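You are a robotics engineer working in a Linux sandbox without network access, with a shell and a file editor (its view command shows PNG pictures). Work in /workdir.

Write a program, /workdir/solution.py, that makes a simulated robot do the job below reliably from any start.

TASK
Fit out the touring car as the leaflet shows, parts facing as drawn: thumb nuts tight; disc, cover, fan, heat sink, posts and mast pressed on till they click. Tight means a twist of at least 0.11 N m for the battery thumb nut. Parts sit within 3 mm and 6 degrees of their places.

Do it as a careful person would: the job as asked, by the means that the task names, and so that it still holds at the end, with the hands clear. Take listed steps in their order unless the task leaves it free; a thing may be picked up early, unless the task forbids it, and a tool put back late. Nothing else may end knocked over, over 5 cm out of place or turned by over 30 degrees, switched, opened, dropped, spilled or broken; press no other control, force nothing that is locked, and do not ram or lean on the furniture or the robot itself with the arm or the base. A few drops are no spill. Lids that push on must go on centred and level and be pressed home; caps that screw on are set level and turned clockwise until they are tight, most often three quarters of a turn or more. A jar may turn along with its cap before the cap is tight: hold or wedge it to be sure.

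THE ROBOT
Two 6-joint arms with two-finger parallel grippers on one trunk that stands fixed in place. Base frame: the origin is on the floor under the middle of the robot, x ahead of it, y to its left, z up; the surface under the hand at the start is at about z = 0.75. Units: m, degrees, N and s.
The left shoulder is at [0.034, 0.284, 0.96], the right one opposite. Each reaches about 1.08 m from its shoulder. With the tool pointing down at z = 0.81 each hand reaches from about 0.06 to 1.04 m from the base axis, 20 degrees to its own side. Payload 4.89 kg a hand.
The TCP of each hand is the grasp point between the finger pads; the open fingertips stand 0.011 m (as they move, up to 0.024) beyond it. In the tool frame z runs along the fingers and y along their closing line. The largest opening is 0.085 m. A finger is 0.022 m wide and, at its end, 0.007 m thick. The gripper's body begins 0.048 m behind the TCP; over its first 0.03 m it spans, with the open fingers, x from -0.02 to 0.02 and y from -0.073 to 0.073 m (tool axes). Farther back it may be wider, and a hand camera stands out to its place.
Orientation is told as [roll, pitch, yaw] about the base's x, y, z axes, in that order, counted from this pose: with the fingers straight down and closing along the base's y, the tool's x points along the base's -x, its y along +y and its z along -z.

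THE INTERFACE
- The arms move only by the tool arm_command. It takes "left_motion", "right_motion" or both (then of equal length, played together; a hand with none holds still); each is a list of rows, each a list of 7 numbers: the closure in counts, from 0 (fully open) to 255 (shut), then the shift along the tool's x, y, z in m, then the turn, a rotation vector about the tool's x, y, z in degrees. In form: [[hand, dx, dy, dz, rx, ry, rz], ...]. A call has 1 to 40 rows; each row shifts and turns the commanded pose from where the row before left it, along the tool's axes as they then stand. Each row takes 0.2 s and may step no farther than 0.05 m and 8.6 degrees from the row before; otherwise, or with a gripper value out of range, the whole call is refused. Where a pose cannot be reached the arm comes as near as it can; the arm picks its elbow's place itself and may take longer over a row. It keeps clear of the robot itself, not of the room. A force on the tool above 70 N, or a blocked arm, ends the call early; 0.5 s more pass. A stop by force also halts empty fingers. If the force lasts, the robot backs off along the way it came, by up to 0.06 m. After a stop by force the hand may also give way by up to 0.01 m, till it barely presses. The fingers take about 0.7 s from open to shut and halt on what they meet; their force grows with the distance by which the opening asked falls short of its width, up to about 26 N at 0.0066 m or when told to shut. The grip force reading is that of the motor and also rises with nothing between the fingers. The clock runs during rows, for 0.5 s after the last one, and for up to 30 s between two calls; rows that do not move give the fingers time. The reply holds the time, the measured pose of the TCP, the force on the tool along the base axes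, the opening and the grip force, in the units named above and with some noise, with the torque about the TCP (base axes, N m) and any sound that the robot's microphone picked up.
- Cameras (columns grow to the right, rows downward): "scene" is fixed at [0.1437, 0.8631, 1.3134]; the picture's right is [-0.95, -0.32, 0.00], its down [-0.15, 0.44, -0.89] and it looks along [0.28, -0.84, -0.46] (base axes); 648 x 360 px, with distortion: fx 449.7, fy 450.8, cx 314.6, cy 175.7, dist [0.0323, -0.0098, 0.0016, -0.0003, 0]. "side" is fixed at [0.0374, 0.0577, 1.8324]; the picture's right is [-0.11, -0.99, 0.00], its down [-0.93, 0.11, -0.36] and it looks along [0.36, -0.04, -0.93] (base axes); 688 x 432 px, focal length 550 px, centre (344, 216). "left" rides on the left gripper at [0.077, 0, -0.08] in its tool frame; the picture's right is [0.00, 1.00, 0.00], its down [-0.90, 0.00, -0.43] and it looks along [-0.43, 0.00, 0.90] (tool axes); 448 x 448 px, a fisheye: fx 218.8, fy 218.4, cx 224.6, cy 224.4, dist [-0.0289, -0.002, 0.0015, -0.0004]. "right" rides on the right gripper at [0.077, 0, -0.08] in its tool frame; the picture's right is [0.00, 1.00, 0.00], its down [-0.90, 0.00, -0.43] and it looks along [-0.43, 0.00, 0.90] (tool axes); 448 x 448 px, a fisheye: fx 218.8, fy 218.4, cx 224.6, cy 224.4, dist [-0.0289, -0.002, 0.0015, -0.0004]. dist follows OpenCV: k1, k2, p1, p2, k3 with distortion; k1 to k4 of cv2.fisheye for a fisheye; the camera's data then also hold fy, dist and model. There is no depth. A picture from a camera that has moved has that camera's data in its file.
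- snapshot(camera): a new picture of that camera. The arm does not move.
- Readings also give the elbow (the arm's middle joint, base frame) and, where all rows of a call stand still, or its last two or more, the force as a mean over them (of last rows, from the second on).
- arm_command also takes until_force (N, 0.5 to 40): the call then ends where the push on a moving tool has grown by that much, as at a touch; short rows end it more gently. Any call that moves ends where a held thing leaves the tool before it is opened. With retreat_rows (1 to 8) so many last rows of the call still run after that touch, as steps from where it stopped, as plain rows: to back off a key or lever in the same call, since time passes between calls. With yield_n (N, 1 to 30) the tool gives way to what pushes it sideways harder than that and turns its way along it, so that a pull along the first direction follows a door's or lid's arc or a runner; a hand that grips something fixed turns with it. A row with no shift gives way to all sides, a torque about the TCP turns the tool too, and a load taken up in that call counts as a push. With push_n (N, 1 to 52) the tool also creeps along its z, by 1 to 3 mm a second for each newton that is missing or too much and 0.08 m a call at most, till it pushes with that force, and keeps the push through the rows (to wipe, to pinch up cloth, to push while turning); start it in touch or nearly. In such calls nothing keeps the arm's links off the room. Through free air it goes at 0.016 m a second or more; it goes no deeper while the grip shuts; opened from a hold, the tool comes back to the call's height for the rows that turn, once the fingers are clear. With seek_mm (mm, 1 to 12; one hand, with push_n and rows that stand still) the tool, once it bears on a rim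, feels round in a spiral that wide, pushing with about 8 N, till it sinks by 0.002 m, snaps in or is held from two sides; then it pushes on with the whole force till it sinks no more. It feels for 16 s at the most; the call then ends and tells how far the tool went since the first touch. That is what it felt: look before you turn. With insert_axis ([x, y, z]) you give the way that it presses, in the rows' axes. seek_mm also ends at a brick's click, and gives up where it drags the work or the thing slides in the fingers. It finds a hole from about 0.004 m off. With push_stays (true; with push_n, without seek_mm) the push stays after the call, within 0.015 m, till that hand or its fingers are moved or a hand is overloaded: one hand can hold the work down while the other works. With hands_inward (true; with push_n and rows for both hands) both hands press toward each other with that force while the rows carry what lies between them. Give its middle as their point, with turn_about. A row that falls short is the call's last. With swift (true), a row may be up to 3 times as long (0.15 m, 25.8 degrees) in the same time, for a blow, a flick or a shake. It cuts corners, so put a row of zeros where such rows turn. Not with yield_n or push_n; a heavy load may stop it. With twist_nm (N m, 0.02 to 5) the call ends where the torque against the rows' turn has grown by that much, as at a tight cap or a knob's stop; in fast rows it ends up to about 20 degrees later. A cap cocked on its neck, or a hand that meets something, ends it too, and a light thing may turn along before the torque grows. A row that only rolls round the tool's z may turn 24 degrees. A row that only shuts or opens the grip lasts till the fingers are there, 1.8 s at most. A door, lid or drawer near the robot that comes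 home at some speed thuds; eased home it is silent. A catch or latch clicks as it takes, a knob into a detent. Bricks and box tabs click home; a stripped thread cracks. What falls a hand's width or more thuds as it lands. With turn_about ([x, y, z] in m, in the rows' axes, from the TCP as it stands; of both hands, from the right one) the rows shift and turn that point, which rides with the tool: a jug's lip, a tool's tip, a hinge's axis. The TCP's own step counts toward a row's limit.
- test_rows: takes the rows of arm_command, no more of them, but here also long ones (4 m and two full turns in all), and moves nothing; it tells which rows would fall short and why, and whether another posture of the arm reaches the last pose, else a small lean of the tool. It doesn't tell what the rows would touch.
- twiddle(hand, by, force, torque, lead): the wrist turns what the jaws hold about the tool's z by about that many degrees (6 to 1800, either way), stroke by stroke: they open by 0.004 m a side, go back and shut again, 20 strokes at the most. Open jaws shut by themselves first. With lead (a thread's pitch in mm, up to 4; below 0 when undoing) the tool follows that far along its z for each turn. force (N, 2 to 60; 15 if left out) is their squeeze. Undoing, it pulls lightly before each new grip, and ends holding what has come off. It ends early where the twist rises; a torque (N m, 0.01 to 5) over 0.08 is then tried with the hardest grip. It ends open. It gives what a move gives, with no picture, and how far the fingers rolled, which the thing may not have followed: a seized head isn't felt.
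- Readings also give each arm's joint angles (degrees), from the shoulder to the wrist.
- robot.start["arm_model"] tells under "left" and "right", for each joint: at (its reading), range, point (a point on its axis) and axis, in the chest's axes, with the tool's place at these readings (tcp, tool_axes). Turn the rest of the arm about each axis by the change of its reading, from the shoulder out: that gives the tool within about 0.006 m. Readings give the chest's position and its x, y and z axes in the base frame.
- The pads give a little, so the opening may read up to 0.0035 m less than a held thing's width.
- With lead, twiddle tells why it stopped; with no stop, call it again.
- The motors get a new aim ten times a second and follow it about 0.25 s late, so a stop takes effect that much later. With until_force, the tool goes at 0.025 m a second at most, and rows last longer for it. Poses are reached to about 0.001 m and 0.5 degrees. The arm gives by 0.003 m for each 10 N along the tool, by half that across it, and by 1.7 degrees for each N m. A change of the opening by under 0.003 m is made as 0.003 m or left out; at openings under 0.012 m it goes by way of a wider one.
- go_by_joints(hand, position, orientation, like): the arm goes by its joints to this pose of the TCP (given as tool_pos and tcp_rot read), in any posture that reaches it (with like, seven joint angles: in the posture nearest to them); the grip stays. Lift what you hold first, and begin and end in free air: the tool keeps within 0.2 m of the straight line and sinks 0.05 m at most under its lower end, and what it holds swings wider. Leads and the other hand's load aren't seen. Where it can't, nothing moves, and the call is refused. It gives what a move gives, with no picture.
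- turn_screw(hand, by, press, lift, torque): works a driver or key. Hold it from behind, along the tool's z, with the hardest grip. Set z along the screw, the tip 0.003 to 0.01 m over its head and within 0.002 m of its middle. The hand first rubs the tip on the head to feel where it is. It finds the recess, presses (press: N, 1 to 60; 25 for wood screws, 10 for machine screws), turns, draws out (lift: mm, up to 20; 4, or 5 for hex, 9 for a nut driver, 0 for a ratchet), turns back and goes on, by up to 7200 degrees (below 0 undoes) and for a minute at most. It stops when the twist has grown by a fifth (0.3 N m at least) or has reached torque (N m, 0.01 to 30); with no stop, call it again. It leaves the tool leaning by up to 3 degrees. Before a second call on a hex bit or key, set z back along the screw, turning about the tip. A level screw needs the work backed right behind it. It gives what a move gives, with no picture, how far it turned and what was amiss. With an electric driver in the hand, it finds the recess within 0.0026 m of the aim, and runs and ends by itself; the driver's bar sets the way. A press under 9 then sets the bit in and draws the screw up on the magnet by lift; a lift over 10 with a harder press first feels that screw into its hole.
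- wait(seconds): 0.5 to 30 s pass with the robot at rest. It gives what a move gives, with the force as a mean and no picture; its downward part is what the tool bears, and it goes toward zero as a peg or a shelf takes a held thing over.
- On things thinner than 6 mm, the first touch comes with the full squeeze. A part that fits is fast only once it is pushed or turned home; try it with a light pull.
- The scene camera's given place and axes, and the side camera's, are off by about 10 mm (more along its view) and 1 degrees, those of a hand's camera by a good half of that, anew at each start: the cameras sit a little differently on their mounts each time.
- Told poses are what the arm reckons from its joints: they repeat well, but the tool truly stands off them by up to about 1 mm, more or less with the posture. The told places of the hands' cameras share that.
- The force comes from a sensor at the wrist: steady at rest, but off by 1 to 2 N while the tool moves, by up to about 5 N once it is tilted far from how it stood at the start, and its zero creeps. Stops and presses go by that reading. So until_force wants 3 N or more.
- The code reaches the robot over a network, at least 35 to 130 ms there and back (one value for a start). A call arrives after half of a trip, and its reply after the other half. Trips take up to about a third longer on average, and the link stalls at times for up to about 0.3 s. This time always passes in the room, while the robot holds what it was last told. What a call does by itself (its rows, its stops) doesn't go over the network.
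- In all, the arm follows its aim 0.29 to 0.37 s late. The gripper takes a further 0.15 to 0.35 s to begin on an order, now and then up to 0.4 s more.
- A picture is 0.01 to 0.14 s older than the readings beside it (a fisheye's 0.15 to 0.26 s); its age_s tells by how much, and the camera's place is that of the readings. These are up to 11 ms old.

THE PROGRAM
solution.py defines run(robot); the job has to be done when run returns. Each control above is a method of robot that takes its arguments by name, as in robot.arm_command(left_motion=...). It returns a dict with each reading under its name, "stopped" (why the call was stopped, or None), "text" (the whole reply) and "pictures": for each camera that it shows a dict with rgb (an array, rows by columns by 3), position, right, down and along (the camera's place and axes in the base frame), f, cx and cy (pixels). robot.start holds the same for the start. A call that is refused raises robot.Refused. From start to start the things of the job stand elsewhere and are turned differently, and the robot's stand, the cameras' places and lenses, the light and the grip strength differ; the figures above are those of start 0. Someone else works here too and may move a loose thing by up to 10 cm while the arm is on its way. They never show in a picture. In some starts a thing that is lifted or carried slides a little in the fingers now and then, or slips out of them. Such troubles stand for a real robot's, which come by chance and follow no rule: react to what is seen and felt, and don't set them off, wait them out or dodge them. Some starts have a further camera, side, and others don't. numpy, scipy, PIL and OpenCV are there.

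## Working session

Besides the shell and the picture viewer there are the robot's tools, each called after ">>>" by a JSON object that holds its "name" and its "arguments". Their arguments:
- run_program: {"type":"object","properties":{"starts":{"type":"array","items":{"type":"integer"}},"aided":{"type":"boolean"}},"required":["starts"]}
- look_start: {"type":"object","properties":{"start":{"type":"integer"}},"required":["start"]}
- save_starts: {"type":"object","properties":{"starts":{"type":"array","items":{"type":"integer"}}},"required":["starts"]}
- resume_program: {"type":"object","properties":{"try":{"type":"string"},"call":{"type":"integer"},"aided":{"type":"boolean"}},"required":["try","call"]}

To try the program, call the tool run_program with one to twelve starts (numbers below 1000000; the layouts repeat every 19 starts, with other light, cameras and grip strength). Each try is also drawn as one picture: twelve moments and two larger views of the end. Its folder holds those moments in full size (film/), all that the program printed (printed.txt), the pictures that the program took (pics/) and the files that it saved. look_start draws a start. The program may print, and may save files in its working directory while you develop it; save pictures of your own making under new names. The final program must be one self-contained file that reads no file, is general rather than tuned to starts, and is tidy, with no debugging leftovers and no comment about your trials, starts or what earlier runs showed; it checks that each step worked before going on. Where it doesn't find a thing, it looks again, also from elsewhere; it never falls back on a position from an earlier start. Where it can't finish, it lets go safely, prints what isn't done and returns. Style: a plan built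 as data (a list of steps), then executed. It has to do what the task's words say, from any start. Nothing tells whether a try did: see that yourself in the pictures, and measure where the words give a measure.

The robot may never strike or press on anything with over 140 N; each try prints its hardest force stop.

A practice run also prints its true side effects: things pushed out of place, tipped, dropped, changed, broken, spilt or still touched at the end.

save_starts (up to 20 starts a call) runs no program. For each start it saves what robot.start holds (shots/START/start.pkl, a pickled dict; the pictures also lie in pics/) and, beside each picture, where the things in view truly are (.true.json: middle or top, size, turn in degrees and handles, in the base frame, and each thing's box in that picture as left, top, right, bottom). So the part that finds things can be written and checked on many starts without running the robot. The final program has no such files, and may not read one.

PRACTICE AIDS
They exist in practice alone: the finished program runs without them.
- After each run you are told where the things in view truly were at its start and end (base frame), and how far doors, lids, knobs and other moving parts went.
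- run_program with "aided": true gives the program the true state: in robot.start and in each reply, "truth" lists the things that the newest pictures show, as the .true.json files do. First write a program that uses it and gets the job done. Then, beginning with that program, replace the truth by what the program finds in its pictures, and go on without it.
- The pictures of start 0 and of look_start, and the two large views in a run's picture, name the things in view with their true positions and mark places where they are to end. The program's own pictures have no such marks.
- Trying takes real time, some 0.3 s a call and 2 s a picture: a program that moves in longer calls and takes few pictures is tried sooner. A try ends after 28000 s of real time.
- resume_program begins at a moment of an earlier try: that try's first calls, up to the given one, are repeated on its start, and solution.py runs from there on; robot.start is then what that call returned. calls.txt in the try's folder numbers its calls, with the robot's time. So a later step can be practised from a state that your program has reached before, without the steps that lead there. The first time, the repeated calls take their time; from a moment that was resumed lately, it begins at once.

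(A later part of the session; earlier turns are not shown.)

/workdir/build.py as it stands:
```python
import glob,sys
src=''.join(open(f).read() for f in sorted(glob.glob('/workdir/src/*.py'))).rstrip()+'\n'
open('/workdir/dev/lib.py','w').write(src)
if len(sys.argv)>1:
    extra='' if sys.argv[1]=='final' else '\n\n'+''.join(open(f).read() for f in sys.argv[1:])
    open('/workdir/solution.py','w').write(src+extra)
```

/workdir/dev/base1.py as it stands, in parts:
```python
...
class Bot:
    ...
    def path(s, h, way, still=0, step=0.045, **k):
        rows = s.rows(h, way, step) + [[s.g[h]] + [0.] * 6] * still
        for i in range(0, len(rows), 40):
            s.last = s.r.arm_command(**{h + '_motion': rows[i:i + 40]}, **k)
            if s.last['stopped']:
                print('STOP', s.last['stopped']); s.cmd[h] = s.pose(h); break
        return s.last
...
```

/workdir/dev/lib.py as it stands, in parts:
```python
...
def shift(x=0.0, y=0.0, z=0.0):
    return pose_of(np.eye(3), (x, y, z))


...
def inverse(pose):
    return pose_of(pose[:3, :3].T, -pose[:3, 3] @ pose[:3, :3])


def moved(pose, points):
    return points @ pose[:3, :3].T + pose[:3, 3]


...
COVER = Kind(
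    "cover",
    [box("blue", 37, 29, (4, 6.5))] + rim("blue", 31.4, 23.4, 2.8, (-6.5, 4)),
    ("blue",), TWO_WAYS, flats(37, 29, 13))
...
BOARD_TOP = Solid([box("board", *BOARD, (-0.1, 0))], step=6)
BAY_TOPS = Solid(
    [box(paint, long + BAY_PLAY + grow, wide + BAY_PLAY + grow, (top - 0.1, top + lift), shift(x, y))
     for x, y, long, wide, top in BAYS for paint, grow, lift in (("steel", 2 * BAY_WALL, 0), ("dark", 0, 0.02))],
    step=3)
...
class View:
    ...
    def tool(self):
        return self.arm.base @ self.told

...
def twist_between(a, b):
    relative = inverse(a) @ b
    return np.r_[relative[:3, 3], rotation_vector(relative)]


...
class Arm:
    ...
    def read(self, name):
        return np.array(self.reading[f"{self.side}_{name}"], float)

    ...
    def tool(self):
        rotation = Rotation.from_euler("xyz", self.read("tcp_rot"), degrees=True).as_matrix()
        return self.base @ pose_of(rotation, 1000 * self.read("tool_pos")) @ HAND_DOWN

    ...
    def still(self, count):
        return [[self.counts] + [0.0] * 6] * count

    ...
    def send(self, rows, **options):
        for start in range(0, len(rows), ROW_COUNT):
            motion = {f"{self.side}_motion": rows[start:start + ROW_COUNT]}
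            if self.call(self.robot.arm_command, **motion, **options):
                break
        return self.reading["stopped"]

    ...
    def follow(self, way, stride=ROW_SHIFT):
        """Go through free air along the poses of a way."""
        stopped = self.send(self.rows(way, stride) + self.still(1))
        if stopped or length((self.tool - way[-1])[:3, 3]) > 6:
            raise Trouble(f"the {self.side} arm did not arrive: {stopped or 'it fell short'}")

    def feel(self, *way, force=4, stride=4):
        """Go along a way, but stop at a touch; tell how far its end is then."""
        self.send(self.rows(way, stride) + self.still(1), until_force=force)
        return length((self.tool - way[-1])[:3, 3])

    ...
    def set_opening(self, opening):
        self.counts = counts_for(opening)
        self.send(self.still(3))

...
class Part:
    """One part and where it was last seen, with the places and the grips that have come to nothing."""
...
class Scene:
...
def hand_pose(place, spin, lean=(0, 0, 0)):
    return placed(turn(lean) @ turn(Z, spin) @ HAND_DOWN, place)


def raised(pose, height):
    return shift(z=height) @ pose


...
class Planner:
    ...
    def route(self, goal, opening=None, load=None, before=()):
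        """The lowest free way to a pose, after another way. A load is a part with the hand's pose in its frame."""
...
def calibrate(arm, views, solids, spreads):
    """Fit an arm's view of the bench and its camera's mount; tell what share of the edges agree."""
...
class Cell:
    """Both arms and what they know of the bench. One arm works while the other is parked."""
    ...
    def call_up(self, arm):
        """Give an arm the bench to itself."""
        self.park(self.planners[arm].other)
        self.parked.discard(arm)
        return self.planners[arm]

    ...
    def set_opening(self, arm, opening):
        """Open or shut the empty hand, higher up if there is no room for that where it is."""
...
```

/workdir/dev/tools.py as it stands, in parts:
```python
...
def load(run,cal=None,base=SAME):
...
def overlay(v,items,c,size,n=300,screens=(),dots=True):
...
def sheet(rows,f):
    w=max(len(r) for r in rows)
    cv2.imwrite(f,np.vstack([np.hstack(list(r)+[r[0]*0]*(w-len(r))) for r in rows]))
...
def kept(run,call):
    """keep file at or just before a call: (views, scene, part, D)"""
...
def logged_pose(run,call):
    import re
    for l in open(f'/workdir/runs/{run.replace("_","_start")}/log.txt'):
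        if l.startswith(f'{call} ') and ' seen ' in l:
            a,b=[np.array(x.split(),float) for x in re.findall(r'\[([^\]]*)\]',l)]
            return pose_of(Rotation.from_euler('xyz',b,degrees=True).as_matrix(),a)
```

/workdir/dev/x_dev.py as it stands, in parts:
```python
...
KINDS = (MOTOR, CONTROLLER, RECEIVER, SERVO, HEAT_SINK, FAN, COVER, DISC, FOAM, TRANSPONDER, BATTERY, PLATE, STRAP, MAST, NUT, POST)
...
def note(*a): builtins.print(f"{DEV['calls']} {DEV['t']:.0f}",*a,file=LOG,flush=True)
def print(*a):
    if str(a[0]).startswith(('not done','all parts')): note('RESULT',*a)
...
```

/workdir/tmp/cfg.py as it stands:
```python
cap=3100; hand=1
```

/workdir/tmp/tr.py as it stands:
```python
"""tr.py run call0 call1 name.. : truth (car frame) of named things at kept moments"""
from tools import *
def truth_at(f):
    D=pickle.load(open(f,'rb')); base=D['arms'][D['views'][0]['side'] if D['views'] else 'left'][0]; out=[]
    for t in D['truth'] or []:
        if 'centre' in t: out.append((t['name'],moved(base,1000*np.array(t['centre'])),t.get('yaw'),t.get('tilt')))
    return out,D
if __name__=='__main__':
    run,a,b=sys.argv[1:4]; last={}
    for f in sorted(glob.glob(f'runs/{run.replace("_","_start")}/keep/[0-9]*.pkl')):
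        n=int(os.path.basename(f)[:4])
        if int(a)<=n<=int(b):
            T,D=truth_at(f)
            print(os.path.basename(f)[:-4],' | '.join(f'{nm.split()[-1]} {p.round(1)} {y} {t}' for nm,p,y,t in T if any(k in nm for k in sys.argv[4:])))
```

```bash
cd /workdir && cat dev/lg.py; for s in 23 25 27 28 29 32 33 34; do echo "== $s"; grep -E "TROUBLE|RESULT|GAVE|pop|end cpu" runs/016_start$s/log.txt | cut -c1-130 | head -24; done
```

```text
"""lg.py RUN_START [name-or-call [last call]]: compact log"""
import sys,re
L=[l.rstrip() for l in open(f'/workdir/runs/{sys.argv[1].replace("_","_start")}/log.txt')]
a=sys.argv[2:] ; out=[]; on=not a; prev=None
for l in L:
    m=re.match(r'(\d+) (\d+) (.*)',l)
    if not m:
        if on: out.append(l)
        continue
    n,t,s=int(m[1]),m[2],m[3]; head=not s.startswith(' ')
    if a and a[0].isdigit(): on=int(a[0])<=n<=int(a[1])
    elif a and head: on=any(s.startswith(x) for x in a)
    if not on or s==prev: continue
    prev=s
    s=re.sub(r'\s+',' ',s).strip().replace('[ ','[').replace(' ]',']'); s=re.sub(r'\.(?=[ \]])','',s).replace('-0 ','0 ').replace('-0]','0]')
    for x,y in (('it sank and bears again, or is held from two sides','SANK'),('until_force','uf'),('push_n','push'),('seek_mm','seek'),(' usual=True',''),(' usual=False',' OTHER'),(' slid=False',''),('slid=True','SLID'),('across ',''),('along ',''),('turn ',''),('seats=True','SEAT'),('seats=False','SPOT'),('the twist at the wrist rose to the torque asked for','TIGHT'),(' arm did not arrive',''),('odds ','o'),(' TOUCH',''),('took: left','took'),('width ','w')): s=s.replace(x,y)
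    s=re.sub(r'> uf=\d+ z=\S+ (F=\[[^\]]*\]) w=\S+',r'T\1',s); s=re.sub(r'(took \S+ \S+) \[.*',r'\1',s)
    if 'SEAT' in s: s=s[:s.index(' to ')]
    out.append((f'\n#{n} t{t} ' if head else f'\n {n} ' if s.startswith('seen') else '| ')+s)
print(' '.join(out))
== 23
220 341   TROUBLE it did not go in 
377 576   TROUBLE the right arm did not arrive: it fell short 
548 824   TROUBLE the left arm did not arrive: it fell short 
570 856   TROUBLE the fingers met something on their way to it 
594 892   TROUBLE the fingers did not close on it 
886 1377   TROUBLE the fingers did not close on it 
1005 1708   TROUBLE it did not come free 
1097 2006   TROUBLE it did not come free 
1275 2326   TROUBLE the left arm did not arrive: it fell short 
1338 2416   TROUBLE the pose is out of reach 
1376 2489 RESULT all parts are fitted
1376 2489 end cpu 194 ['407728', '281368']
== 25
299 423   TROUBLE the right arm did not arrive: it fell short 
367 518   TROUBLE the left arm did not arrive: it fell short 
401 569   TROUBLE the left arm did not arrive: it fell short 
950 1729   TROUBLE the left arm did not arrive: it fell short 
952 1732   TROUBLE the left arm did not arrive: it fell short 
974 1766 RESULT all parts are fitted
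974 1766 end cpu 147 ['407508', '285184']
== 27
302 474   TROUBLE the right arm did not arrive: it fell short 
458 710   TROUBLE it did not come free 
484 749   TROUBLE it did not come free 
510 781   TROUBLE it did not come free 
536 821   TROUBLE it did not come free 
679 1048   TROUBLE the right arm did not arrive: stopped in row 4 (right hand): the held thing left the tool; the commanded pose i
997 1886       >  z=68.6 F=[0. 0. 0.] w=20.7  pop
1121 2068   TROUBLE the left arm did not arrive: stopped in row 7 (left hand): the held thing left the tool; the commanded pose is
1239 2235 RESULT all parts are fitted
1239 2235 end cpu 170 ['408036', '296964']
== 28
396 578   TROUBLE the left arm did not arrive: it fell short 
1006 1792 RESULT all parts are fitted
1006 1792 end cpu 145 ['408344', '337460']
== 29
122 185   TROUBLE the fingers did not close on it 
599 943   TROUBLE it did not go in 
1092 2069   TROUBLE the left arm did not arrive: it fell short 
1129 2138 RESULT all parts are fitted
1129 2138 end cpu 165 ['404224', '256312']
== 32
396 589   TROUBLE the left arm did not arrive: it fell short 
1012 1910 RESULT all parts are fitted
1012 1910 end cpu 146 ['408096', '341272']
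== 33
327 478   TROUBLE it did not go in 
354 512   TROUBLE the left arm did not arrive: stopped in row 6 (left hand): the held thing left the tool; the commanded pose is n
512 732   TROUBLE the right arm did not arrive: it fell short 
1224 2128 RESULT all parts are fitted
1224 2128 end cpu 170 ['407924', '331444']
== 34
366 528   TROUBLE the left arm did not arrive: it fell short 
541 793   TROUBLE the right arm did not arrive: stopped in row 4 (right hand): the held thing left the tool; the commanded pose is
1030 1842 RESULT all parts are fitted
1030 1842 end cpu 149 ['409168', '287240']
```

```bash
cd /workdir && python3 dev/lg.py 016_27 foam | cut -c1-420 | head -24; python3 dev/lg.py 016_27 960 1060 | cut -c1-520; ./py tmp/tr.py 016_27 430 560 foam bumper
```

```text
#433 t675 foam bumper 
 443 seen 0.72 o0.9 [130.2 117 9.4] [0 0 -6] | misfit 132.1 -28.6 6.3 | grip left SEAT c2.5 0/0 w36+10/10 | took 0.3 w24.1/36.0 | TF=[1 1 -2] | TROUBLE it did not come free 
 469 seen 0.67 o0.8 [130.7 117.1 9.3] [0 -1 -6] | misfit 132.0 -28.7 6.4 | grip left SEAT c2.6 1/0 w36+10/10 | took 0.4 w24.1/36.0 | TF=[-1 0 2] | TROUBLE it did not come free 
 495 seen 0.73 o0.8 [124.6 120.3 9.6] [0 0 -6] | misfit 137.7 -28.4 6.2 | grip left SEAT c5.2 0/0 w36+10/10 | took 0.9 w24.1/36.0 | TF=[0 1 0] | TROUBLE it did not come free 
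 521 seen 0.68 o0.7 [118.3 131.7 9.2] [0 0 -6] | misfit 150.7 -28.8 6.1 | grip left SEAT c5.4 0/0 w36+10/10 | took 0.5 w24.1/36.0 | TF=[0 1 1] | TROUBLE it did not come free 
 547 seen 0.74 o0.9 [118.9 131.8 9.4] [0 0 -6] | misfit 150.5 -28.6 6.2 | grip left SPOT c1.4 30/30 w36+10/10 to [260 -26 9.4] [0 0 -60] | took 0.3 w24.1/36.0 | down: left 1.2 
 577 seen 0.77 o0.9 [259.6 -26.8 9.1] [0 0 -61] | misfit 73.1 -28.9 60.8 | grip left SEAT c2.3 0/0 w36+10/10 | took 0.5 w24.1/36.0 | TF=[1 1 1] | at [0.1 0 31.1] | > push=10 seek=3 z=60.5 F=[0 1 2] w=36.1 SANK | at [0.7 0.5 -1] | near 0.61 833 free 0.61 832 
 610 seen 0.61 o0.6 [192 1 38.3] [0 0 0] | misfit 1.1 0.3 0.5
| TF=[-2 2 1] | at [0.1 0.3 8.1] | > push=25 seek=3 z=71.2 F=[0 0 2] w=3.1 SANK snap | at [0.9 2.3 0] 
#965 t1826 post 
 976 seen 0.67 o2.1 [232.9 104.6 7.7] [-89 -41 78] | misfit 89.2 -65.3 89.0 | grip left SEAT c7.8 29/60 w13+4/7 | took 0.4 w12.9/13.0 | TF=[0 1 0] | at [0.8 0.2 7.8] | > push=25 seek=3 z=68.6 F=[0 -1 2] w=12.9 SANK snap | at [1.7 0.1 -0.5] | > z=68.6 F=[0 0 0] w=20.7 pop | near 0.66 427 free 0.66 414 
 1008 seen 0.66 o1.4 [184.6 29.2 74.6] [0 0 119] | misfit 1.0 1.6 0.1 | TF=[0 2 1] | > push=34 z=119.9 F=[-3 2 34] w=0.0 snap | TF=[-1 1 2] | pressed [-0.3 -0.3 -1.4] 
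#1016 t1915 post 
 1026 seen 0.64 o2.0 [294.3 38.6 7.2] [89 21 10] | misfit 129.9 -65.8 88.8 | grip left SEAT c5.2 59/30 w13+7/10 | took 0.5 w12.9/13.0 | at [0.1 -0.6 1] | near 0.63 450 free 0.63 450 
 1057 seen 0.63 o1.6 [184 -30.4 74.5] [0 0 45] | misfit 0.4 1.5 0.3
0443_close bumper [130.1 117.4   9. ] -96.0 0 | plate [147.4 226.4  -9.8] -6.0 0
0455_handA bumper [131.1 117.4   9. ] -96.0 1 | plate [147.4 226.4  -9.8] -6.0 0
0469_close bumper [130.1 117.4   9. ] -96.0 0 | plate [147.4 226.4  -9.8] -6.0 0
0481_handA bumper [130.1 117.4   9. ] -96.0 1 | plate [147.4 226.4  -9.8] -6.0 0
0495_close bumper [125.1 120.4   9. ] -96.0 0 | plate [147.4 226.4  -9.8] -6.0 0
0507_handA bumper [125.1 120.4   9. ] -96.0 0 | plate [147.4 226.4  -9.8] -6.0 0
0521_close bumper [118.2 132.4   9. ] -96.0 0 | plate [147.4 226.4  -9.8] -6.0 0
0533_handA bumper [118.2 131.4   9. ] -96.0 2 | plate [147.4 226.4  -9.8] -6.0 0
0547_close bumper [119.2 132.4   9. ] -96.0 0 | plate [147.4 226.4  -9.8] -6.0 0
0559_handA bumper [119.2 131.4   9. ] -96.0 1 | plate [147.4 226.4  -9.8] -6.0 0
```

```bash
cd /workdir && python3 dev/lg.py 016_25 930 974 | cut -c1-900; grep -n -B6 -A2 "fell short" runs/016_start28/log.txt | cut -c1-200; ls runs/016_start28/; sed -n 390,398p runs/016_start28/calls.txt | cut -c1-400
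```

```text
| grip left SEAT c8.7 44/45 w13+4/7 | took 0.3 w12.9/13.0 | TF=[0 2 -3] | at [0.1 0 7.6] | > push=25 seek=3 z=96.5 F=[3 -6 21] w=12.9 | TF=[2 1 -1] | at [-2 -0.4 1.8] | TF=[0 2 -3] | TROUBLE the left: it fell short | near 0.58 262 free 0.58 257 
 964 seen 0.58 o1.1 [-150 -28.4 100.5] [0 0 -89] | misfit 0.4 1.8 0.3 | TF=[0 1 1] | > push=34 z=145.6 F=[-1 2 34] w=0.0 snap | TF=[1 0 3] | pressed [-0.2 -0.8 -1.2] 
#974 t1766 RESULT all parts are fitted 
#974 t1766 end cpu 147 ['407508', '285184']
71-377 546   grip left seats=True c2.4 0/0 w25+10/10 to [-25.   36.   52.8] [  0.   0. -90.]
72-384 558   took: left 0.8 width 24.8/25.0 [ 0.2 -1.2 -0.8]
73-392 571       > until_force=4 z=78.2 F=[ 1. -2.  0.] w=24.8 TOUCH 
74-392 571   at [-0.7  0.2  1. ]
75-393 573       > push_n=28 z=76.7 F=[-4.  4. 28.] w=24.8  snap
76-394 574       > until_force=1 z=76.9 F=[ 0. -1.  3.] w=24.8 TOUCH 
77:396 578   TROUBLE the left arm did not arrive: it fell short 
78-397 580 cover
79-407 594   seen 0.63 odds 3.0 [339.9  59.2   6.6] [  0.  -1. 154.]
calls.txt
film
film.png
keep
log.txt
pics
printed.txt
solution.py
390 566.6 s snapshot
391 569.3 s arm_command
392 571.3 s arm_command
393 573.1 s arm_command
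394 574.0 s arm_command
395 575.6 s arm_command
396 578.3 s arm_command
397 579.6 s arm_command
398 581.7 s arm_command
```

```bash
cd /workdir && cat > tmp/t1.py <<'E'
from tools import *
D=pickle.load(open('runs/016_start31/keep/start.pkl','rb'))
print([t['name'] for t in D['truth']])
print([t for t in D['truth'] if 'nut' in t['name']][:1])
for s in (23,25,27,28,29,30,31,32,33,34,36,3):
    D=pickle.load(open(f'runs/016_start{s}/keep/start.pkl','rb'))
    print(s,[(t['name'].split()[-1],t.get('tilt')) for t in D['truth'] if t.get('tilt',0)>5])
E
./py tmp/t1.py; ./py tmp/tr.py 016_31 900 1300 nut | cut -c1-150 | awk 'NR%2==0' | head -30
```

```text
['car servo', 'car receiver', 'car speed controller', 'car motor', 'race battery', 'battery strap', 'foam bumper', 'bumper plate', 'lap transponder', 'servo disc', 'receiver cover', 'cooling fan', 'motor heat sink', 'battery thumb nut', 'battery thumb nut', 'body shell post']
[{'name': 'battery thumb nut', 'centre': [0.638, -0.235, 0.771], 'size': [0.016, 0.016, 0.011], 'yaw': 83.0, 'tilt': 0, 'foot_top_z': [0.766, 0.777]}]
23 [('battery', 17), ('post', 89)]
25 [('controller', 32), ('battery', 10), ('sink', 27), ('post', 89)]
27 [('cover', 37), ('post', 89)]
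28 [('controller', 90), ('motor', 85), ('bumper', 90)]
29 [('fan', 90), ('post', 89)]
30 [('controller', 45), ('cover', 32), ('sink', 27), ('post', 89)]
31 [('servo', 90), ('motor', 155), ('battery', 10), ('plate', 121), ('fan', 90), ('nut', 90), ('post', 89)]
32 [('battery', 17), ('post', 89)]
33 [('motor', 112), ('bumper', 37), ('disc', 180)]
34 [('motor', 111), ('bumper', 16), ('post', 89)]
36 [('servo', 90), ('battery', 10), ('nut', 90), ('post', 89)]
3 [('receiver', 180), ('bumper', 42), ('plate', 21), ('transponder', 90), ('post', 89)]
0913_handA nut [-156.6   54.6    5.3] 83.0 0 | nut [-201.2  -97.5    7.4] 152.0 90
0933_close nut [-156.6   54.6    5.3] 83.0 0 | nut [-201.2  -97.5    7.4] 152.0 90
0954_handA nut [-156.6   54.6    5.3] 83.0 0 | nut [-201.2  -97.5    7.4] 152.0 90
0974_close nut [-156.6   54.6    5.3] 83.0 0 | nut [-201.2  -97.5    7.4] 152.0 90
0991_handB nut [-156.6   54.6    5.3] 83.0 0 | nut [-201.2  -97.5    7.4] 152.0 90
1018_handA nut [-156.6   54.6    5.3] 83.0 0 | nut [-201.2  -97.5    7.4] 152.0 90
1038_close nut [-156.6   54.6    5.3] 83.0 0 | nut [-201.2  -97.5    7.4] 152.0 90
1061_handA nut [-160.1   55.     4.4] 83.0 0 | nut [-205.3  -96.9    6.3] 152.0 90
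1079_close nut [-160.1   55.     4.4] 83.0 0 | nut [-205.3  -96.9    6.3] 152.0 90
1096_handB nut [-160.1   55.     4.4] 83.0 0 | nut [-205.3  -96.9    6.3] 152.0 90
1121_close nut [-156.6   54.6    5.3] 83.0 0 | nut [-201.2  -97.5    7.4] 152.0 90
1138_handB nut [-156.6   54.6    5.3] 83.0 0 | nut [-201.2  -97.5    7.4] 152.0 90
1162_close nut [-156.6   54.6    5.3] 83.0 0 | nut [-201.2  -97.5    7.4] 152.0 90
1179_handB nut [ 59.6 -32.8 105.3] 79.0 2 | nut [-201.2  -97.5    7.4] 152.0 90
1214_close nut [ 63.6 -32.8  63.3] 55.0 0 | nut [-201.2  -97.5    7.4] 152.0 90
1241_close nut [ 59.8 -33.4  62.5] 55.0 0 | nut [-205.3  -96.9    6.3] 152.0 90
1266_handA nut [ 63.6 -32.8  63.3] 55.0 0 | nut [-200.2  -97.5    7.4] 152.0 90
1286_close nut [ 63.6 -32.8  63.3] 55.0 0 | nut [-56.4 -33.1  63.3] -7.0 180
```

```bash
cd /workdir && cat > tmp/t1.py <<'E'
from tools import *
for s in (23,25,27,28,29,30,31,32,33,34,36,3):
    D=pickle.load(open(f'runs/016_start{s}/keep/step00.pkl','rb')); L,R=D['arms']['left'],D['arms']['right']
    E=pickle.load(open(sorted(glob.glob(f'runs/016_start{s}/keep/*close.pkl'))[-1],'rb'))
    T={t['name']:t for t in E['truth']}
    out=[]
    for nm,pl in (('car servo',(72,36,49.5)),('race battery',(0,-33,41.5)),('car speed controller',(-25,36,39.5))):
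        if nm in T: out.append([moved(b[0],1000*np.array(T[nm]['centre']))-pl for b in (L,R)])
    ag=[l.split()[4] for l in open(f'runs/016_start{s}/log.txt') if 'agreement' in l]
    print(s,twist_between(inverse(L[0]),inverse(R[0])).round(1),ag,np.mean(out,0).round(1).tolist() if out else '')
E
./py tmp/t1.py
```

```text
23 [ 2.8  1.  -0.9  0.1 -0.1 -0. ] ['0.75', '0.66'] [[-0.5, 1.0, -1.0], [-3.2, 0.0, -0.1]]
25 [ 0.4 -0.6 -0.7  0.  -0.  -0.1] ['0.76', '0.78'] [[-0.2, -0.2, -0.8], [-0.6, 0.4, -0.1]]
27 [-0.   0.3 -0.6  0.  -0.  -0.2] ['0.77', '0.78'] [[-0.1, 0.3, -0.8], [-0.1, 0.0, -0.2]]
28 [-0.2  0.5 -0.6  0.1 -0.  -0.1] ['0.77', '0.74'] [[-0.2, 0.0, -0.4], [-0.1, -0.3, 0.1]]
29 [-0.1  0.4 -0.1  0.  -0.1 -0.1] ['0.75', '0.76'] [[0.0, 0.6, -0.5], [0.2, 0.1, -0.5]]
30 [ 0.6  0.2  0.2  0.1 -0.  -0.1] ['0.75', '0.78'] [[0.7, 0.4, -1.1], [0.1, 0.3, -1.3]]
31 [-3.7 -0.3 -0.8  0.1 -0.  -0.2] ['0.73', '0.61'] [[-0.2, -0.3, -1.0], [3.5, 0.1, -0.3]]
32 [ 0.9 -0.1  1.3  0.  -0.1 -0.1] ['0.77', '0.76'] [[-0.4, 0.1, -0.2], [-1.3, 0.3, -1.5]]
33 [-0.7  1.1  0.1  0.   0.  -0.1] ['0.75', '0.77'] [[-0.8, 1.0, -0.1], [-0.2, -0.0, -0.2]]
34 [ 0.8  0.3 -0.5  0.1 -0.  -0.2] ['0.75', '0.75'] [[0.7, 0.5, -0.9], [-0.1, 0.4, -0.5]]
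36 [-0.8 -0.2 -0.8  0.1 -0.1 -0.3] ['0.79', '0.78'] [[-132.2, 45.0, -10.8], [-131.7, 44.7, -10.0]]
3 [-19.1   5.3  -0.6   0.   -0.    0. ] ['0.75'] [[-110.1, -24.1, -10.8], [-91.0, -29.3, -10.2]]
```

```bash
cd /workdir
cat > tmp/t2.py <<'E'
from tools import *
rows=[]
for run,call in (('016_31',1214),('016_31',1286),('016_31',1241),('016_31',1162)):
    V,S,p,D=kept(run,call); T=logged_pose(run,int(D['file'][-14:-10]))
    c=p.place if T is None else T[:3,3]
    rows.append([overlay(v,[],c,36,n=260,dots=False) for v in V])
sheet([rows[0]+rows[1],rows[2]+rows[3]],'tmp/o.png')
E
./py tmp/t2.py
```

```text
(no output)
```

View /workdir/tmp/o.png

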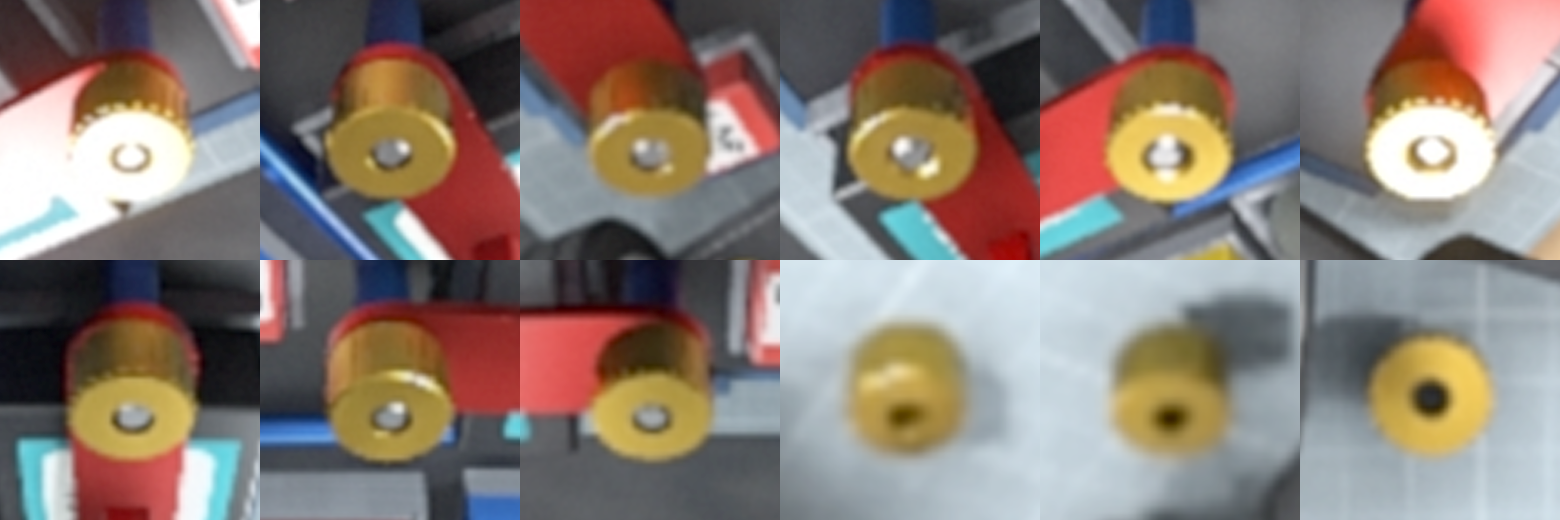

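```bash
cd /workdir && cat runs/015_start*/log.txt | cut -c1-260 | head -24
cat > dev/x_exp.py <<'E'
def restore(robot,f):
    D=pickle.load(open(f,'rb')); c=Cell(robot,Scene([Part(KINDS[k],T) for k,T in D['parts']],D['leaflet'])); DEV['cell']=c
    for a in c.arms: a.base,a.mount=D['arms'][a.side]
    return c
def DEBUG(arm,arguments): DEV['t']=arm.reading['t']
def run(robot):
    c=restore(robot,'/workdir/runs/014_start14/keep/step00.pkl'); a=c.arms[0]; pl=c.call_up(a)
    def st(tag): note(tag,a.tool[:3,3],a.read('contact_force'),str(a.reading['stopped'])[:20])
    T=hand_pose((300,20,40),0); a.follow(pl.route(T)); a.set_opening(0)
    for mode in (0,1,2,3,4,5):
        note('mode',mode); a.send(a.rows([T])+a.still(2)); a.feel(raised(T,-25)); st('touch'); a.send(a.still(6),push_n=28); st('push')
        if mode==0: a.feel(raised(a.tool,9.2),force=1,stride=2); st('relief')
        if mode==1: a.send(a.rows([raised(a.tool,9.2)],2)+a.still(1)); st('plain')
        if mode==2: a.send(a.still(4),push_n=1); st('push1')
        if mode==3: a.feel(raised(a.tool,9.2),force=20,stride=2); st('relief20')
        if mode==4: a.send(a.still(6),push_n=2); st('push2')
        if mode==5: a.feel(raised(a.tool,1.5),force=1,stride=2); st('relief short')
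        a.send(a.still(3)); st('still')
        a.send(a.rows([raised(a.tool,28)],8)+a.still(1)); st('up28')
        a.send(a.still(3)); st('still')
E
python3 build.py dev/x_dev.py dev/x_exp.py
```

```text
4 12 start [300.   19.9  39.6] [-0.5 -0.1 -0.5] 0.0
5 14       > until_force=4 z=24.1 F=[0. 0. 0.] w=0.0 TOUCH 
5 14 touch [300.   19.4  24.1] [0.  0.  0.3] 0.0
6 16       > push_n=28 z=23.9 F=[-7.  1. 26.] w=0.0  
6 16 push [300.   19.5  23.9] [-6.9  1.4 26.5] 0.0
6 16 t: 15.8
left_tool_pos: [0.5238, 0.2747, 0.7897]
left_tcp_rot ht_mean force: [0.35, -0.39, -0.2]
right_torque: [0.06, 0.07, 0.0]
right_width: 0.0851
right_finger_force: 0.1
right_joint angles: [-14.2, -33.6, 0.0, 109.1, 75.5, 90.0, -14.2]
right_elbow: [-0.1659, -0.3558, 1.3141]
left joints allow a turn about the tool's z of: [260.0, -80.0]
chest position: [-0.0004, -0.0003, 0.9599]
chest axes: [[1.0, 0.0, 0.0006], [0.0, 1.0, 0.0002], [-0.0006, -0.0002, 1.0]]
7 18 up28 [300.   19.8  42. ] [ 0.  -0.2 -0.8] 0.0
8 19 start [299.9  20.   40. ] [-0.3 -0.1 -0.4] 0.0
9 20       > until_force=4 z=24.2 F=[-0. -0.  1.] w=0.0 TOUCH 
9 20 touch [300.   20.   24.2] [-0.2 -0.3  1. ] 0.0
10 22       > push_n=28 z=24.0 F=[-7.  1. 27.] w=0.0  
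10 22 push [300.   20.1  24. ] [-6.9  1.3 26.7] 0.0
11 24 still [300.   20.1  24. ] [-6.9  1.4 26.6] 0.0
12 25 up28 [299.8  19.9  41.4] [-0.6  0.  -0.6] 0.0
```

>>> {"name": "run_program", "arguments": {"starts": [14]}}

```text
start 14: the program ran to its end; ended at 76 s after 47 calls; force stops 0; side effects: none; picture: runs/017_start14/film.png
truly, at the start (base frame, m): car servo middle [0.549, 0.301, 0.786], turned -156.0 degrees; car receiver middle [0.622, 0.01, 0.774], turned -90.0 degrees; car speed controller middle [0.316, 0.317, 0.76], turned -145.0 degrees; car motor middle [0.717, -0.335, 0.768], turned 119.0 degrees; race battery middle [0.347, -0.401, 0.778], turned 132.0 degrees; battery strap middle [0.351, -0.215, 0.772], turned -139.0 degrees; foam bumper middle [0.329, 0.083, 0.769], turned 5.0 degrees; bumper plate middle [0.346, -0.042, 0.772], turned 139.0 degrees; lap transponder middle [0.528, -0.44, 0.756], turned 111.0 degrees; servo disc middle [0.674, 0.053, 0.754], turned 84.0 degrees; receiver cover middle [0.444, 0.159, 0.772], turned -35.0 degrees; cooling fan middle [0.681, 0.294, 0.755], turned 172.0 degrees; motor heat sink middle [0.468, -0.471, 0.758], turned -54.0 degrees; battery thumb nut middle [0.45, -0.231, 0.771], turned 54.0 degrees; battery thumb nut middle [0.579, -0.452, 0.755], turned -46.0 degrees; body shell post middle [0.42, 0.24, 0.789], turned -90.0 degrees
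truly, at the end (base frame, m): car servo middle [0.547, 0.301, 0.786], turned -162.0 degrees; car receiver middle [0.622, 0.01, 0.774], turned -90.0 degrees; car speed controller middle [0.316, 0.317, 0.76], turned -145.0 degrees; car motor middle [0.717, -0.335, 0.768], turned 119.0 degrees; race battery middle [0.347, -0.401, 0.778], turned 132.0 degrees; battery strap middle [0.351, -0.215, 0.772], turned -139.0 degrees; foam bumper middle [0.329, 0.084, 0.769], turned 5.0 degrees; bumper plate middle [0.346, -0.042, 0.772], turned 139.0 degrees; lap transponder middle [0.528, -0.44, 0.756], turned 111.0 degrees; servo disc middle [0.674, 0.053, 0.754], turned 84.0 degrees; receiver cover middle [0.444, 0.159, 0.772], turned -35.0 degrees; cooling fan middle [0.681, 0.294, 0.755], turned 172.0 degrees; motor heat sink middle [0.468, -0.471, 0.758], turned -54.0 degrees; battery thumb nut middle [0.45, -0.231, 0.771], turned 54.0 degrees; battery thumb nut middle [0.579, -0.452, 0.755], turned -46.0 degrees; body shell post middle [0.42, 0.24, 0.789], turned -90.0 degrees
```

```bash
cd /workdir && cut -d' ' -f3- runs/017_start14/log.txt | tr -s ' ' | sed 's/ None//' | paste -sd'|' | sed 's/|mode/\nmode/g'
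```

```text
mode 0|touch [300. 19.8 24.1] [0.2 0. 1. ] stopped in row 7 (le|push [300.1 19.8 23.9] [-6.7 1.7 26.6]|relief [300.1 19.8 24.1] [-0.1 0.3 0.8] stopped in row 1 (le|still [300. 19.7 24.1] [ 0. 0.2 -0.1]|up28 [299.8 19.5 44.4] [-0.2 0.2 -0.5]|still [299.8 19.6 44.3] [-0.3 0.1 -0.3]
mode 1|touch [299.9 20.4 24.4] [0.3 0.8 0.5] stopped in row 6 (le|push [299.9 20.4 24.2] [-7.2 1.9 28.9]|plain [299.8 20.4 24.3] [-1.1 1.1 5.5]|still [299.8 20.4 24.3] [-1.5 1.1 5.5]|up28 [299.7 20.5 50.8] [-0.1 0.3 -0.2]|still [299.7 20.6 50.7] [-0.3 0.2 -0.4]
mode 2|touch [299.8 20. 24.2] [-0.3 -0.6 0.8] stopped in row 7 (le|push [299.8 20. 24. ] [-7.3 0.7 29.2]|push1 [299.9 20. 24.2] [-0.7 -0.5 2.6]|still [299.8 20. 24.2] [-0.8 -0.4 3. ]|up28 [301. 20.3 51.7] [-0.1 -0.4 0.3]|still [300.9 20.3 51.6] [ 0. -0.3 0.2]
mode 3|touch [300.3 19.5 24.4] [0. 0.3 0.1] stopped in row 7 (le|push [300.4 19.5 24.2] [-6.5 2.1 26.8]|relief20 [300.3 19.5 24.4] [-0.7 0.7 3.1]|still [300.3 19.5 24.4] [-0.5 0.6 2.9]|up28 [300.1 19.5 50.9] [-0.3 -0.2 -0.6]|still [300.1 19.5 50.9] [-0.6 -0.1 -0.5]
mode 4|touch [300. 19.7 24.2] [-0.1 0.3 0.5] stopped in row 7 (le|push [300.1 19.7 24. ] [-7.3 1.3 29.4]|push2 [300.1 19.6 24.1] [-0.9 0.2 3.4]|still [300.1 19.6 24.1] [-0.8 0.3 3.3]|up28 [300.1 19.3 51.7] [-0.3 0.4 -0.7]|still [300.1 19.3 51.6] [-0.3 0.3 -1.2]
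mode 5|touch [300.3 19.3 24.3] [-0.4 0.5 0.9] stopped in row 7 (le|push [300.4 19.4 24.2] [-7.2 2.2 26.2]|relief short [300.4 19.3 24.3] [-1.3 0.2 0.7] stopped in row 1 (le|still [300.3 19.3 24.3] [-0.9 0.3 0. ]|up28 [300.4 19.7 44.6] [-0.9 0.2 -0.8]|still [300.4 19.8 44.4] [-0.8 0. -0.5]
```

```bash
cd /workdir && cp -r src src_v4
cat > tmp/cal.py <<'E'
from tools import *
for run in sys.argv[1:]:
    f=glob.glob(f'runs/{run.replace("_","_start")}/keep/*survey.pkl')[0]
    V,S,p,D=kept(run,int(os.path.basename(f)[:4]))
    for side in ('left','right'):
        vs=[v for v in V if v.side==side]
        if not vs: continue
        a=vs[0].arm; b0,m0=a.base,a.mount; out=[]; t0=time.process_time()
        for off in (0*X,3*X,-3*X,3*Y,-3*Y):
            a.base,a.mount=shift(*off)@b0,m0
            ag=calibrate(a,vs,[BOARD_TOP,BAY_TOPS],(1.5,1.0,0.8))
            out.append(f'{ag:.2f} {twist_between(inverse(b0),inverse(a.base))[:3].round(1)}')
        print(run,side[0],len(vs),' '.join(out),round(time.process_time()-t0))
E
./all2 tmp/cal.py "016_23 016_25" "016_31 016_32"
```

```text
016_23 l 18 0.75 [ 0. -0. -0.] 0.61 [-3.1 -0.  -0.1] 0.63 [ 3.1 -0.  -0.1] 0.56 [ 0.  -2.9 -0.1] 0.56 [-0.1  2.9 -0. ] 2
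016_23 r 15 0.66 [-0. -0. -0.] 0.78 [-3.  -0.  -0.1] 0.66 [-0.1 -0.  -0.1] 0.49 [-0.2 -2.6  0.4] 0.51 [ 0.1  2.8 -0.1] 2
016_25 l 18 0.76 [ 0. -0. -0.] 0.61 [-3. -0. -0.] 0.64 [ 3.  0. -0.] 0.58 [ 0.  -2.7  0.1] 0.59 [-0.   3.   0.1] 2
016_25 r 15 0.78 [-0. -0. -0.] 0.64 [-2.9 -0.   0. ] 0.65 [ 2.9 -0.   0. ] 0.58 [-0.  -2.7 -0. ] 0.60 [ 0.1  2.9 -0.2] 2
016_31 l 17 0.73 [-0.  0. -0.] 0.59 [-3.2 -0.  -0.2] 0.62 [ 3.1 -0.  -0. ] 0.61 [-0.1 -0.   0.1] 0.58 [-0.1  2.9 -0.2] 2
016_31 r 15 0.61 [ 0.  0. -0.] 0.60 [-0. -0.  0.] 0.73 [3.2 0.  0.1] 0.43 [-0.2 -3.2 -0.4] 0.47 [ 0.1  3.  -0.6] 2
016_32 l 18 0.77 [ 0. -0. -0.] 0.63 [-2.8 -0.  -0. ] 0.67 [ 2.9 -0.  -0. ] 0.59 [ 0.1 -2.6 -0.1] 0.61 [-0.1  2.7 -0. ] 2
016_32 r 15 0.76 [ 0. -0. -0.] 0.64 [-3.   0.  -0.2] 0.65 [ 3.  0. -0.] 0.57 [-0.1 -2.9  0.1] 0.59 [ 0.1  2.9 -0. ] 2
```

```bash
cd /workdir && python3 dev/lg.py 016_36 cover | cut -c1-520 | head -6; ./py tmp/tr.py 016_36 400 500 "car servo" cover;  python3 dev/lg.py 016_30 foam | cut -c1-260 | head -5
cat > tmp/t2.py <<'E'
from tools import *
rows=[]
fs=sorted(glob.glob('runs/016_start36/keep/04[0-7]*.pkl'))
for f in fs:
    n=int(os.path.basename(f)[:4]); V,S,p,D=kept('016_36',n)
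    if p.kind is COVER: print(f[-14:]); rows+=[overlay(v,[],p.place,130,n=300,dots=False) for v in V]
sheet([rows[i:i+5] for i in range(0,len(rows),5)][:2],'tmp/o.png')
E
./py tmp/t2.py
```

```text
#423 t640 cover 
 433 seen 0.70 o2.6 [179.7 -73.2 6.4] [-1 -1 91] | misfit 192.6 -36.3 88.8 | grip left SPOT c5.8 14/15 w37+16/10 to [260 -66 6.8] [0 0 90] | took 0.8 w40.1/37.0 | TROUBLE the fingers did not close on it 
 457 seen 0.75 o2.9 [178.9 -70.6 6.7] [0 0 87] | misfit 190.5 -36.0 87.5 | grip left SPOT c5.4 15/15 w37+16/10 to [260 -66 6.8] [0 0 90] | took 1.0 w37.6/37.0 | TF=[-1 0 -1] | down: left 9.9 
 487 seen 0.72 o2.9 [259 -67.9 6.9] [-1 -1 93] | misfit 259.7 -35.8 86.5 | grip left SEAT c0.3 1/0 w29+10/10 | took 1.0 w29.3/29.0 | TF=[-1 -1 2] | at [0.4 -0.2 11.4] | > push=25 seek=3 z=63.5 F=[-1 0 3] w=29.3 SANK snap | at [0.4 1.6 1.9]
0400_close servo [72.1 35.5 48.9] -90.0 0 | cover [180.  -73.6   5.9] 1.0 0
0412_handA servo [72.1 35.5 48.9] -90.0 0 | cover [180.  -73.6   5.9] 1.0 0
0417_handB servo [72.1 35.5 48.9] -90.0 0 | cover [180.  -73.6   5.9] 1.0 0
0433_close servo [72.1 35.5 48.9] -90.0 0 | cover [180.  -73.6   5.9] 1.0 0
0457_close servo [72.1 35.5 48.9] -90.0 0 | cover [179.  -70.6   5.9] -2.0 0
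0469_handA servo [72.1 35.5 48.9] -90.0 0 | cover [173.  -65.6   6.9] -18.0 1
0474_handB servo [72.1 37.5 52.9] -89.0 1 | cover [254.9 -66.7  46. ] 4.0 24
0487_close servo [72.1 37.5 52.9] -89.0 1 | cover [259.  -68.7   6. ] 4.0 0
0499_handA servo [72.1 37.5 52.9] -89.0 1 | cover [260.  -68.7   7. ] 3.0 1

#498 t730 foam bumper 
 508 seen 0.73 o1.2 [165.6 162.3 9] [0 0 178] | misfit 164.4 -29.0 178.2 | grip left SPOT c0.1 0/0 w36+10/10 to [260 -26 9.4] [0 0 180] | took 0.6 w24.1/36.0 | down: left 0.8 
 538 seen 0.72 o1.0 [260.1 -26.3 8.5] [0 0 -179] | misfit 73.4 -29.5 179.5 | grip left SPOT c0.1 0/0 w36+10/10 to [260 -26 9.4] [0 0 180] | took 0.4 w24.1/36.0 | down: left 0.5 
 568 seen 0.73 o1.0 [260 -26.5 8.4] [0 0 -180] | misfit 73.4 -29.6 179.8 | grip left SPOT c0.1 0/0 w36+10/10 to [260 -26 9.4] [0 0 180] | took 0.8 w24.4/36.0 | down: left 0.6 
0433_close.pkl
0457_close.pkl
0469_handA.pkl
0474_handB.pkl
```

View /workdir/tmp/o.png

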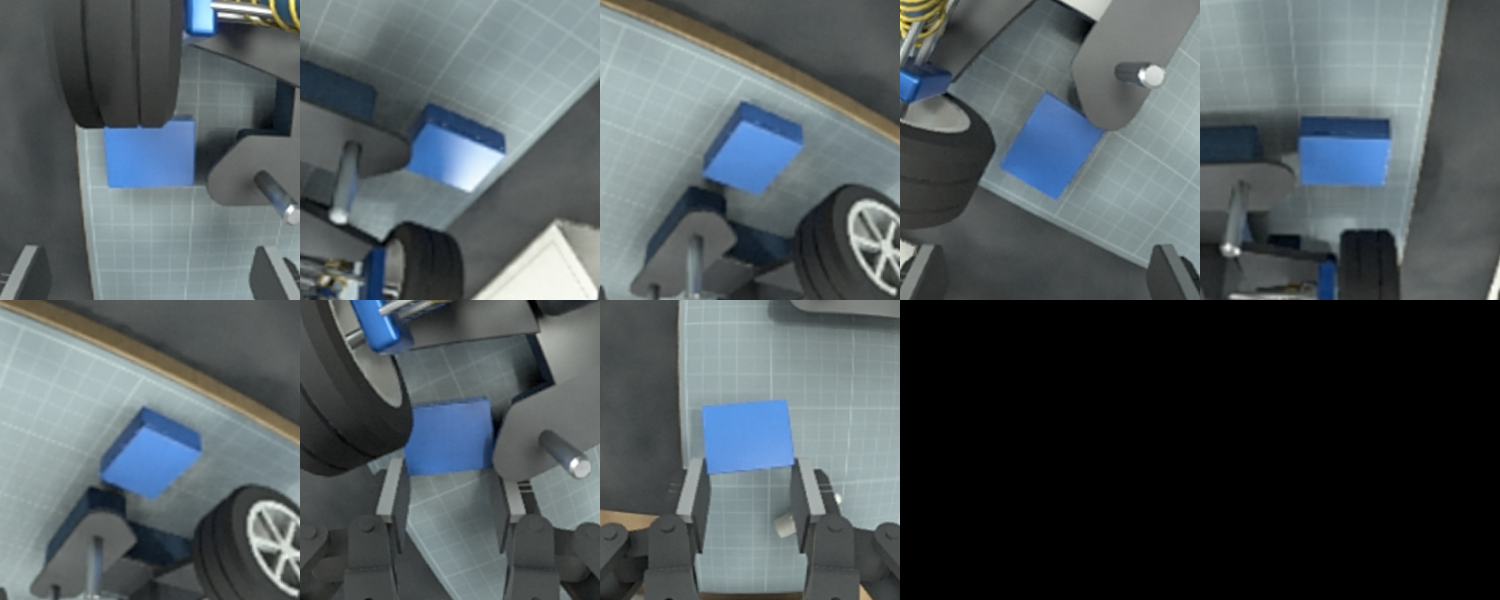

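```bash
cd /workdir && python3 dev/lg.py 016_3 transponder battery "bumper plate" | cut -c1-700 | head -14; grep -c . runs/016_start3/log.txt; grep -h "TROUBLE" runs/016_start3/log.txt | cut -d' ' -f3- | sort | uniq -c; cat dev/fake.py | head -60; cat tmp/grip.py
```

```text
#511 t777 transponder 
 563 seen 0.59 o2.8 [-411.7 26 -8.4] [145 -87 -149] | misfit 500.5 -43.4 92.9 | barred take [-412.6 27.8 11.6] [177 -42 -167] | TROUBLE the left hand has no room to grip it | TROUBLE the left camera cannot get a view of it | GAVE UP 
#590 t873 battery | TROUBLE the left camera cannot get a view of it | GAVE UP 
#597 t883 bumper plate 
 606 seen 0.71 o2.6 [76.1 212 3.2] [20 8 162] | misfit 237.9 -50.1 29.1 | grip left SEAT c1.2 22/0 w7+10/10 | took 0.5 w7.2/6.6 | TF=[1 0 1] | at [0.6 -0.4 11.6] | > push=10 seek=3 z=74.7 F=[0 0 3] w=7.2 SANK | at [-0.2 0.5 -0.4] | near 0.75 1399 free 0.75 1400 
 638 seen 0.75 o2.8 [184.1 0.5 53.6] [0 0 -180] | misfit 0.5 0.3 0.3
237
      1   TROUBLE it did not go in 
      2   TROUBLE the left arm did not arrive: it fell short 
     13   TROUBLE the left camera cannot get a view of it 
      1   TROUBLE the left hand has no room to grip it 
"""Kinematic stand-in for the robot: checks planning without the simulator."""
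from tools import *
class FakeRobot:
    class Refused(Exception): pass
    def __init__(s,i):
        s.start=pickle.load(open(f'/workdir/shots/{i}/start.pkl' if isinstance(i,int) else f'/workdir/runs/{i.replace("_","_start")}/keep/start.pkl','rb')); s.r=dict(s.start); s.t=0; s.calls=0
        s.T={h:Arm(s,h).tool for h in('left','right')}
    def arm_command(s,left_motion=None,right_motion=None,**k):
        h='left' if left_motion else 'right'; rows=left_motion or right_motion; assert len(rows)<=40
        for r in rows:
            assert length(np.array(r[1:4]))<=.05 and length(np.array(r[4:]))<=8.6,r
            s.T[h]=twisted(s.T[h],np.r_[1000*np.array(r[1:4]),r[4:]])
        s.t+=.2*len(rows)+.7; s.calls+=1; s.r=dict(s.r); T=s.T[h]@inverse(HAND_DOWN)
        s.r[h+'_tool_pos']=T[:3,3]/1000; s.r[h+'_tcp_rot']=Rotation.from_matrix(T[:3,:3]).as_euler('xyz',degrees=True)
        s.r[h+'_width']=np.interp(rows[-1][0],[0,100,170,215,255],[85.1,52.3,28.2,13.2,0])/1000; s.r['stopped']=None; s.r['t']=s.t
        return s.r
    def test_rows(s,**k): return dict(text='every row is in reach')
    def snapshot(s,camera):
        p=dict(s.start['pictures'][camera]); C=s.T[camera]@CAMERA_MOUNT; p['right'],p['down'],p['along']=C[:3,:3].T
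        return dict(pictures={camera:p})
import lib; lib.DEBUG=lambda *a: None
from fake import *
import lib; lib.note=lambda *a:None
def setup(r):
    R=FakeRobot(r); D=pickle.load(open(f'runs/008_start{r}/views.pkl','rb'))
    if os.path.exists(f'runs/010_start{r}'):
        V=pickle.load(open(f'runs/010_start{r}/views.pkl','rb')); L=pickle.load(open(f'tmp/loc{r}.pkl','rb'))
        parts=[Part(KINDS[V['views'][i]['tag'][0]],L[i][0]) for i in L]; lf=V['leaflet']
    else:
        F=pickle.load(open(f'tmp/found{r}.pkl','rb')); parts=[Part(KINDS[i],p) for i,p in F['parts']]; lf=F['leaflet']
    for p in parts:
        p.pose=squared(p.kind,p.pose)
        if p.kind is MOTOR: p.pose=p.pose@turn(Y,{2:-105,9:85,12:155,14:112}.get(r,0)-signed_angle(Z,p.pose[:3,2],p.pose[:3,1]))
    c=Cell(R,Scene(parts,lf))
    for a in c.arms: a.base,a.mount=D['arms'][a.side if r!=3 else 'left']
    for a in c.arms[::-1]: c.park(a)
    return c
def gs(p,g): return f"c{g.cost:.1f} {slant((p.pose@g.hold)[:3,2]):.0f}/{slant((g.goal@g.hold)[:3,2]):.0f} w{g.width:.0f}+{g.opening-g.width:.0f}/{g.release-g.width:.0f}"
def seat_of(st): return OnSeat(st.kind,st.seat,st.joint.resting+np.linspace(0,st.early,3 if st.early else 1))
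if __name__=='__main__':
  for r in map(int,sys.argv[1:]):
    c=setup(r); out=[]; t0=time.time(); moves=0
    for st in PLAN:
        k=st.kind; P=[p for p in c.scene.parts if p.kind is k and not p.fitted]
        if not P: continue
        p=min(P,key=lambda p:length(p.place-st.place)); t=time.time(); s=f"{k.name[:4]}({tilt_of(k,p.pose):.0f})"
        for n in range(6):
            pl=c.planners[c.nearest_arm(p.place)]
            g=find_grip(pl,p,seat_of(st),n); s+='B'*len(pl.barred); moves+=1
            if g and g.seats: s+=' '+gs(p,g)+(f' e{g.goal[2,3]-st.place[2]:.0f}' if g.goal[2,3]-st.place[2]>.1 else ''); break
            if not g: s+=f' NONE {p.place.round()}'; break
            s+=f' >{gs(p,g)}({tilt_of(k,g.goal):.0f})'; p.pose=g.goal
            if 1<tilt_of(k,g.goal)<55 and k is not MOTOR: p.pose=shift(*g.goal[:2,3])@turn(Z,20)
            p.pose=raised(p.pose,-moved(p.pose,k.solid.corners)[:,2].min())
            if k is not MOTOR: p.pose=squared(k,p.pose)
        if n or g is None or g.cost>4.5 or 'B' in s: out.append(s+(f' {time.time()-t:.0f}s' if time.time()-t>5 else ''))
        p.pose=st.seat; p.fitted=True
    print(r,f'{time.time()-t0:.0f}s {moves}m',' | '.join(out),flush=True)
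```

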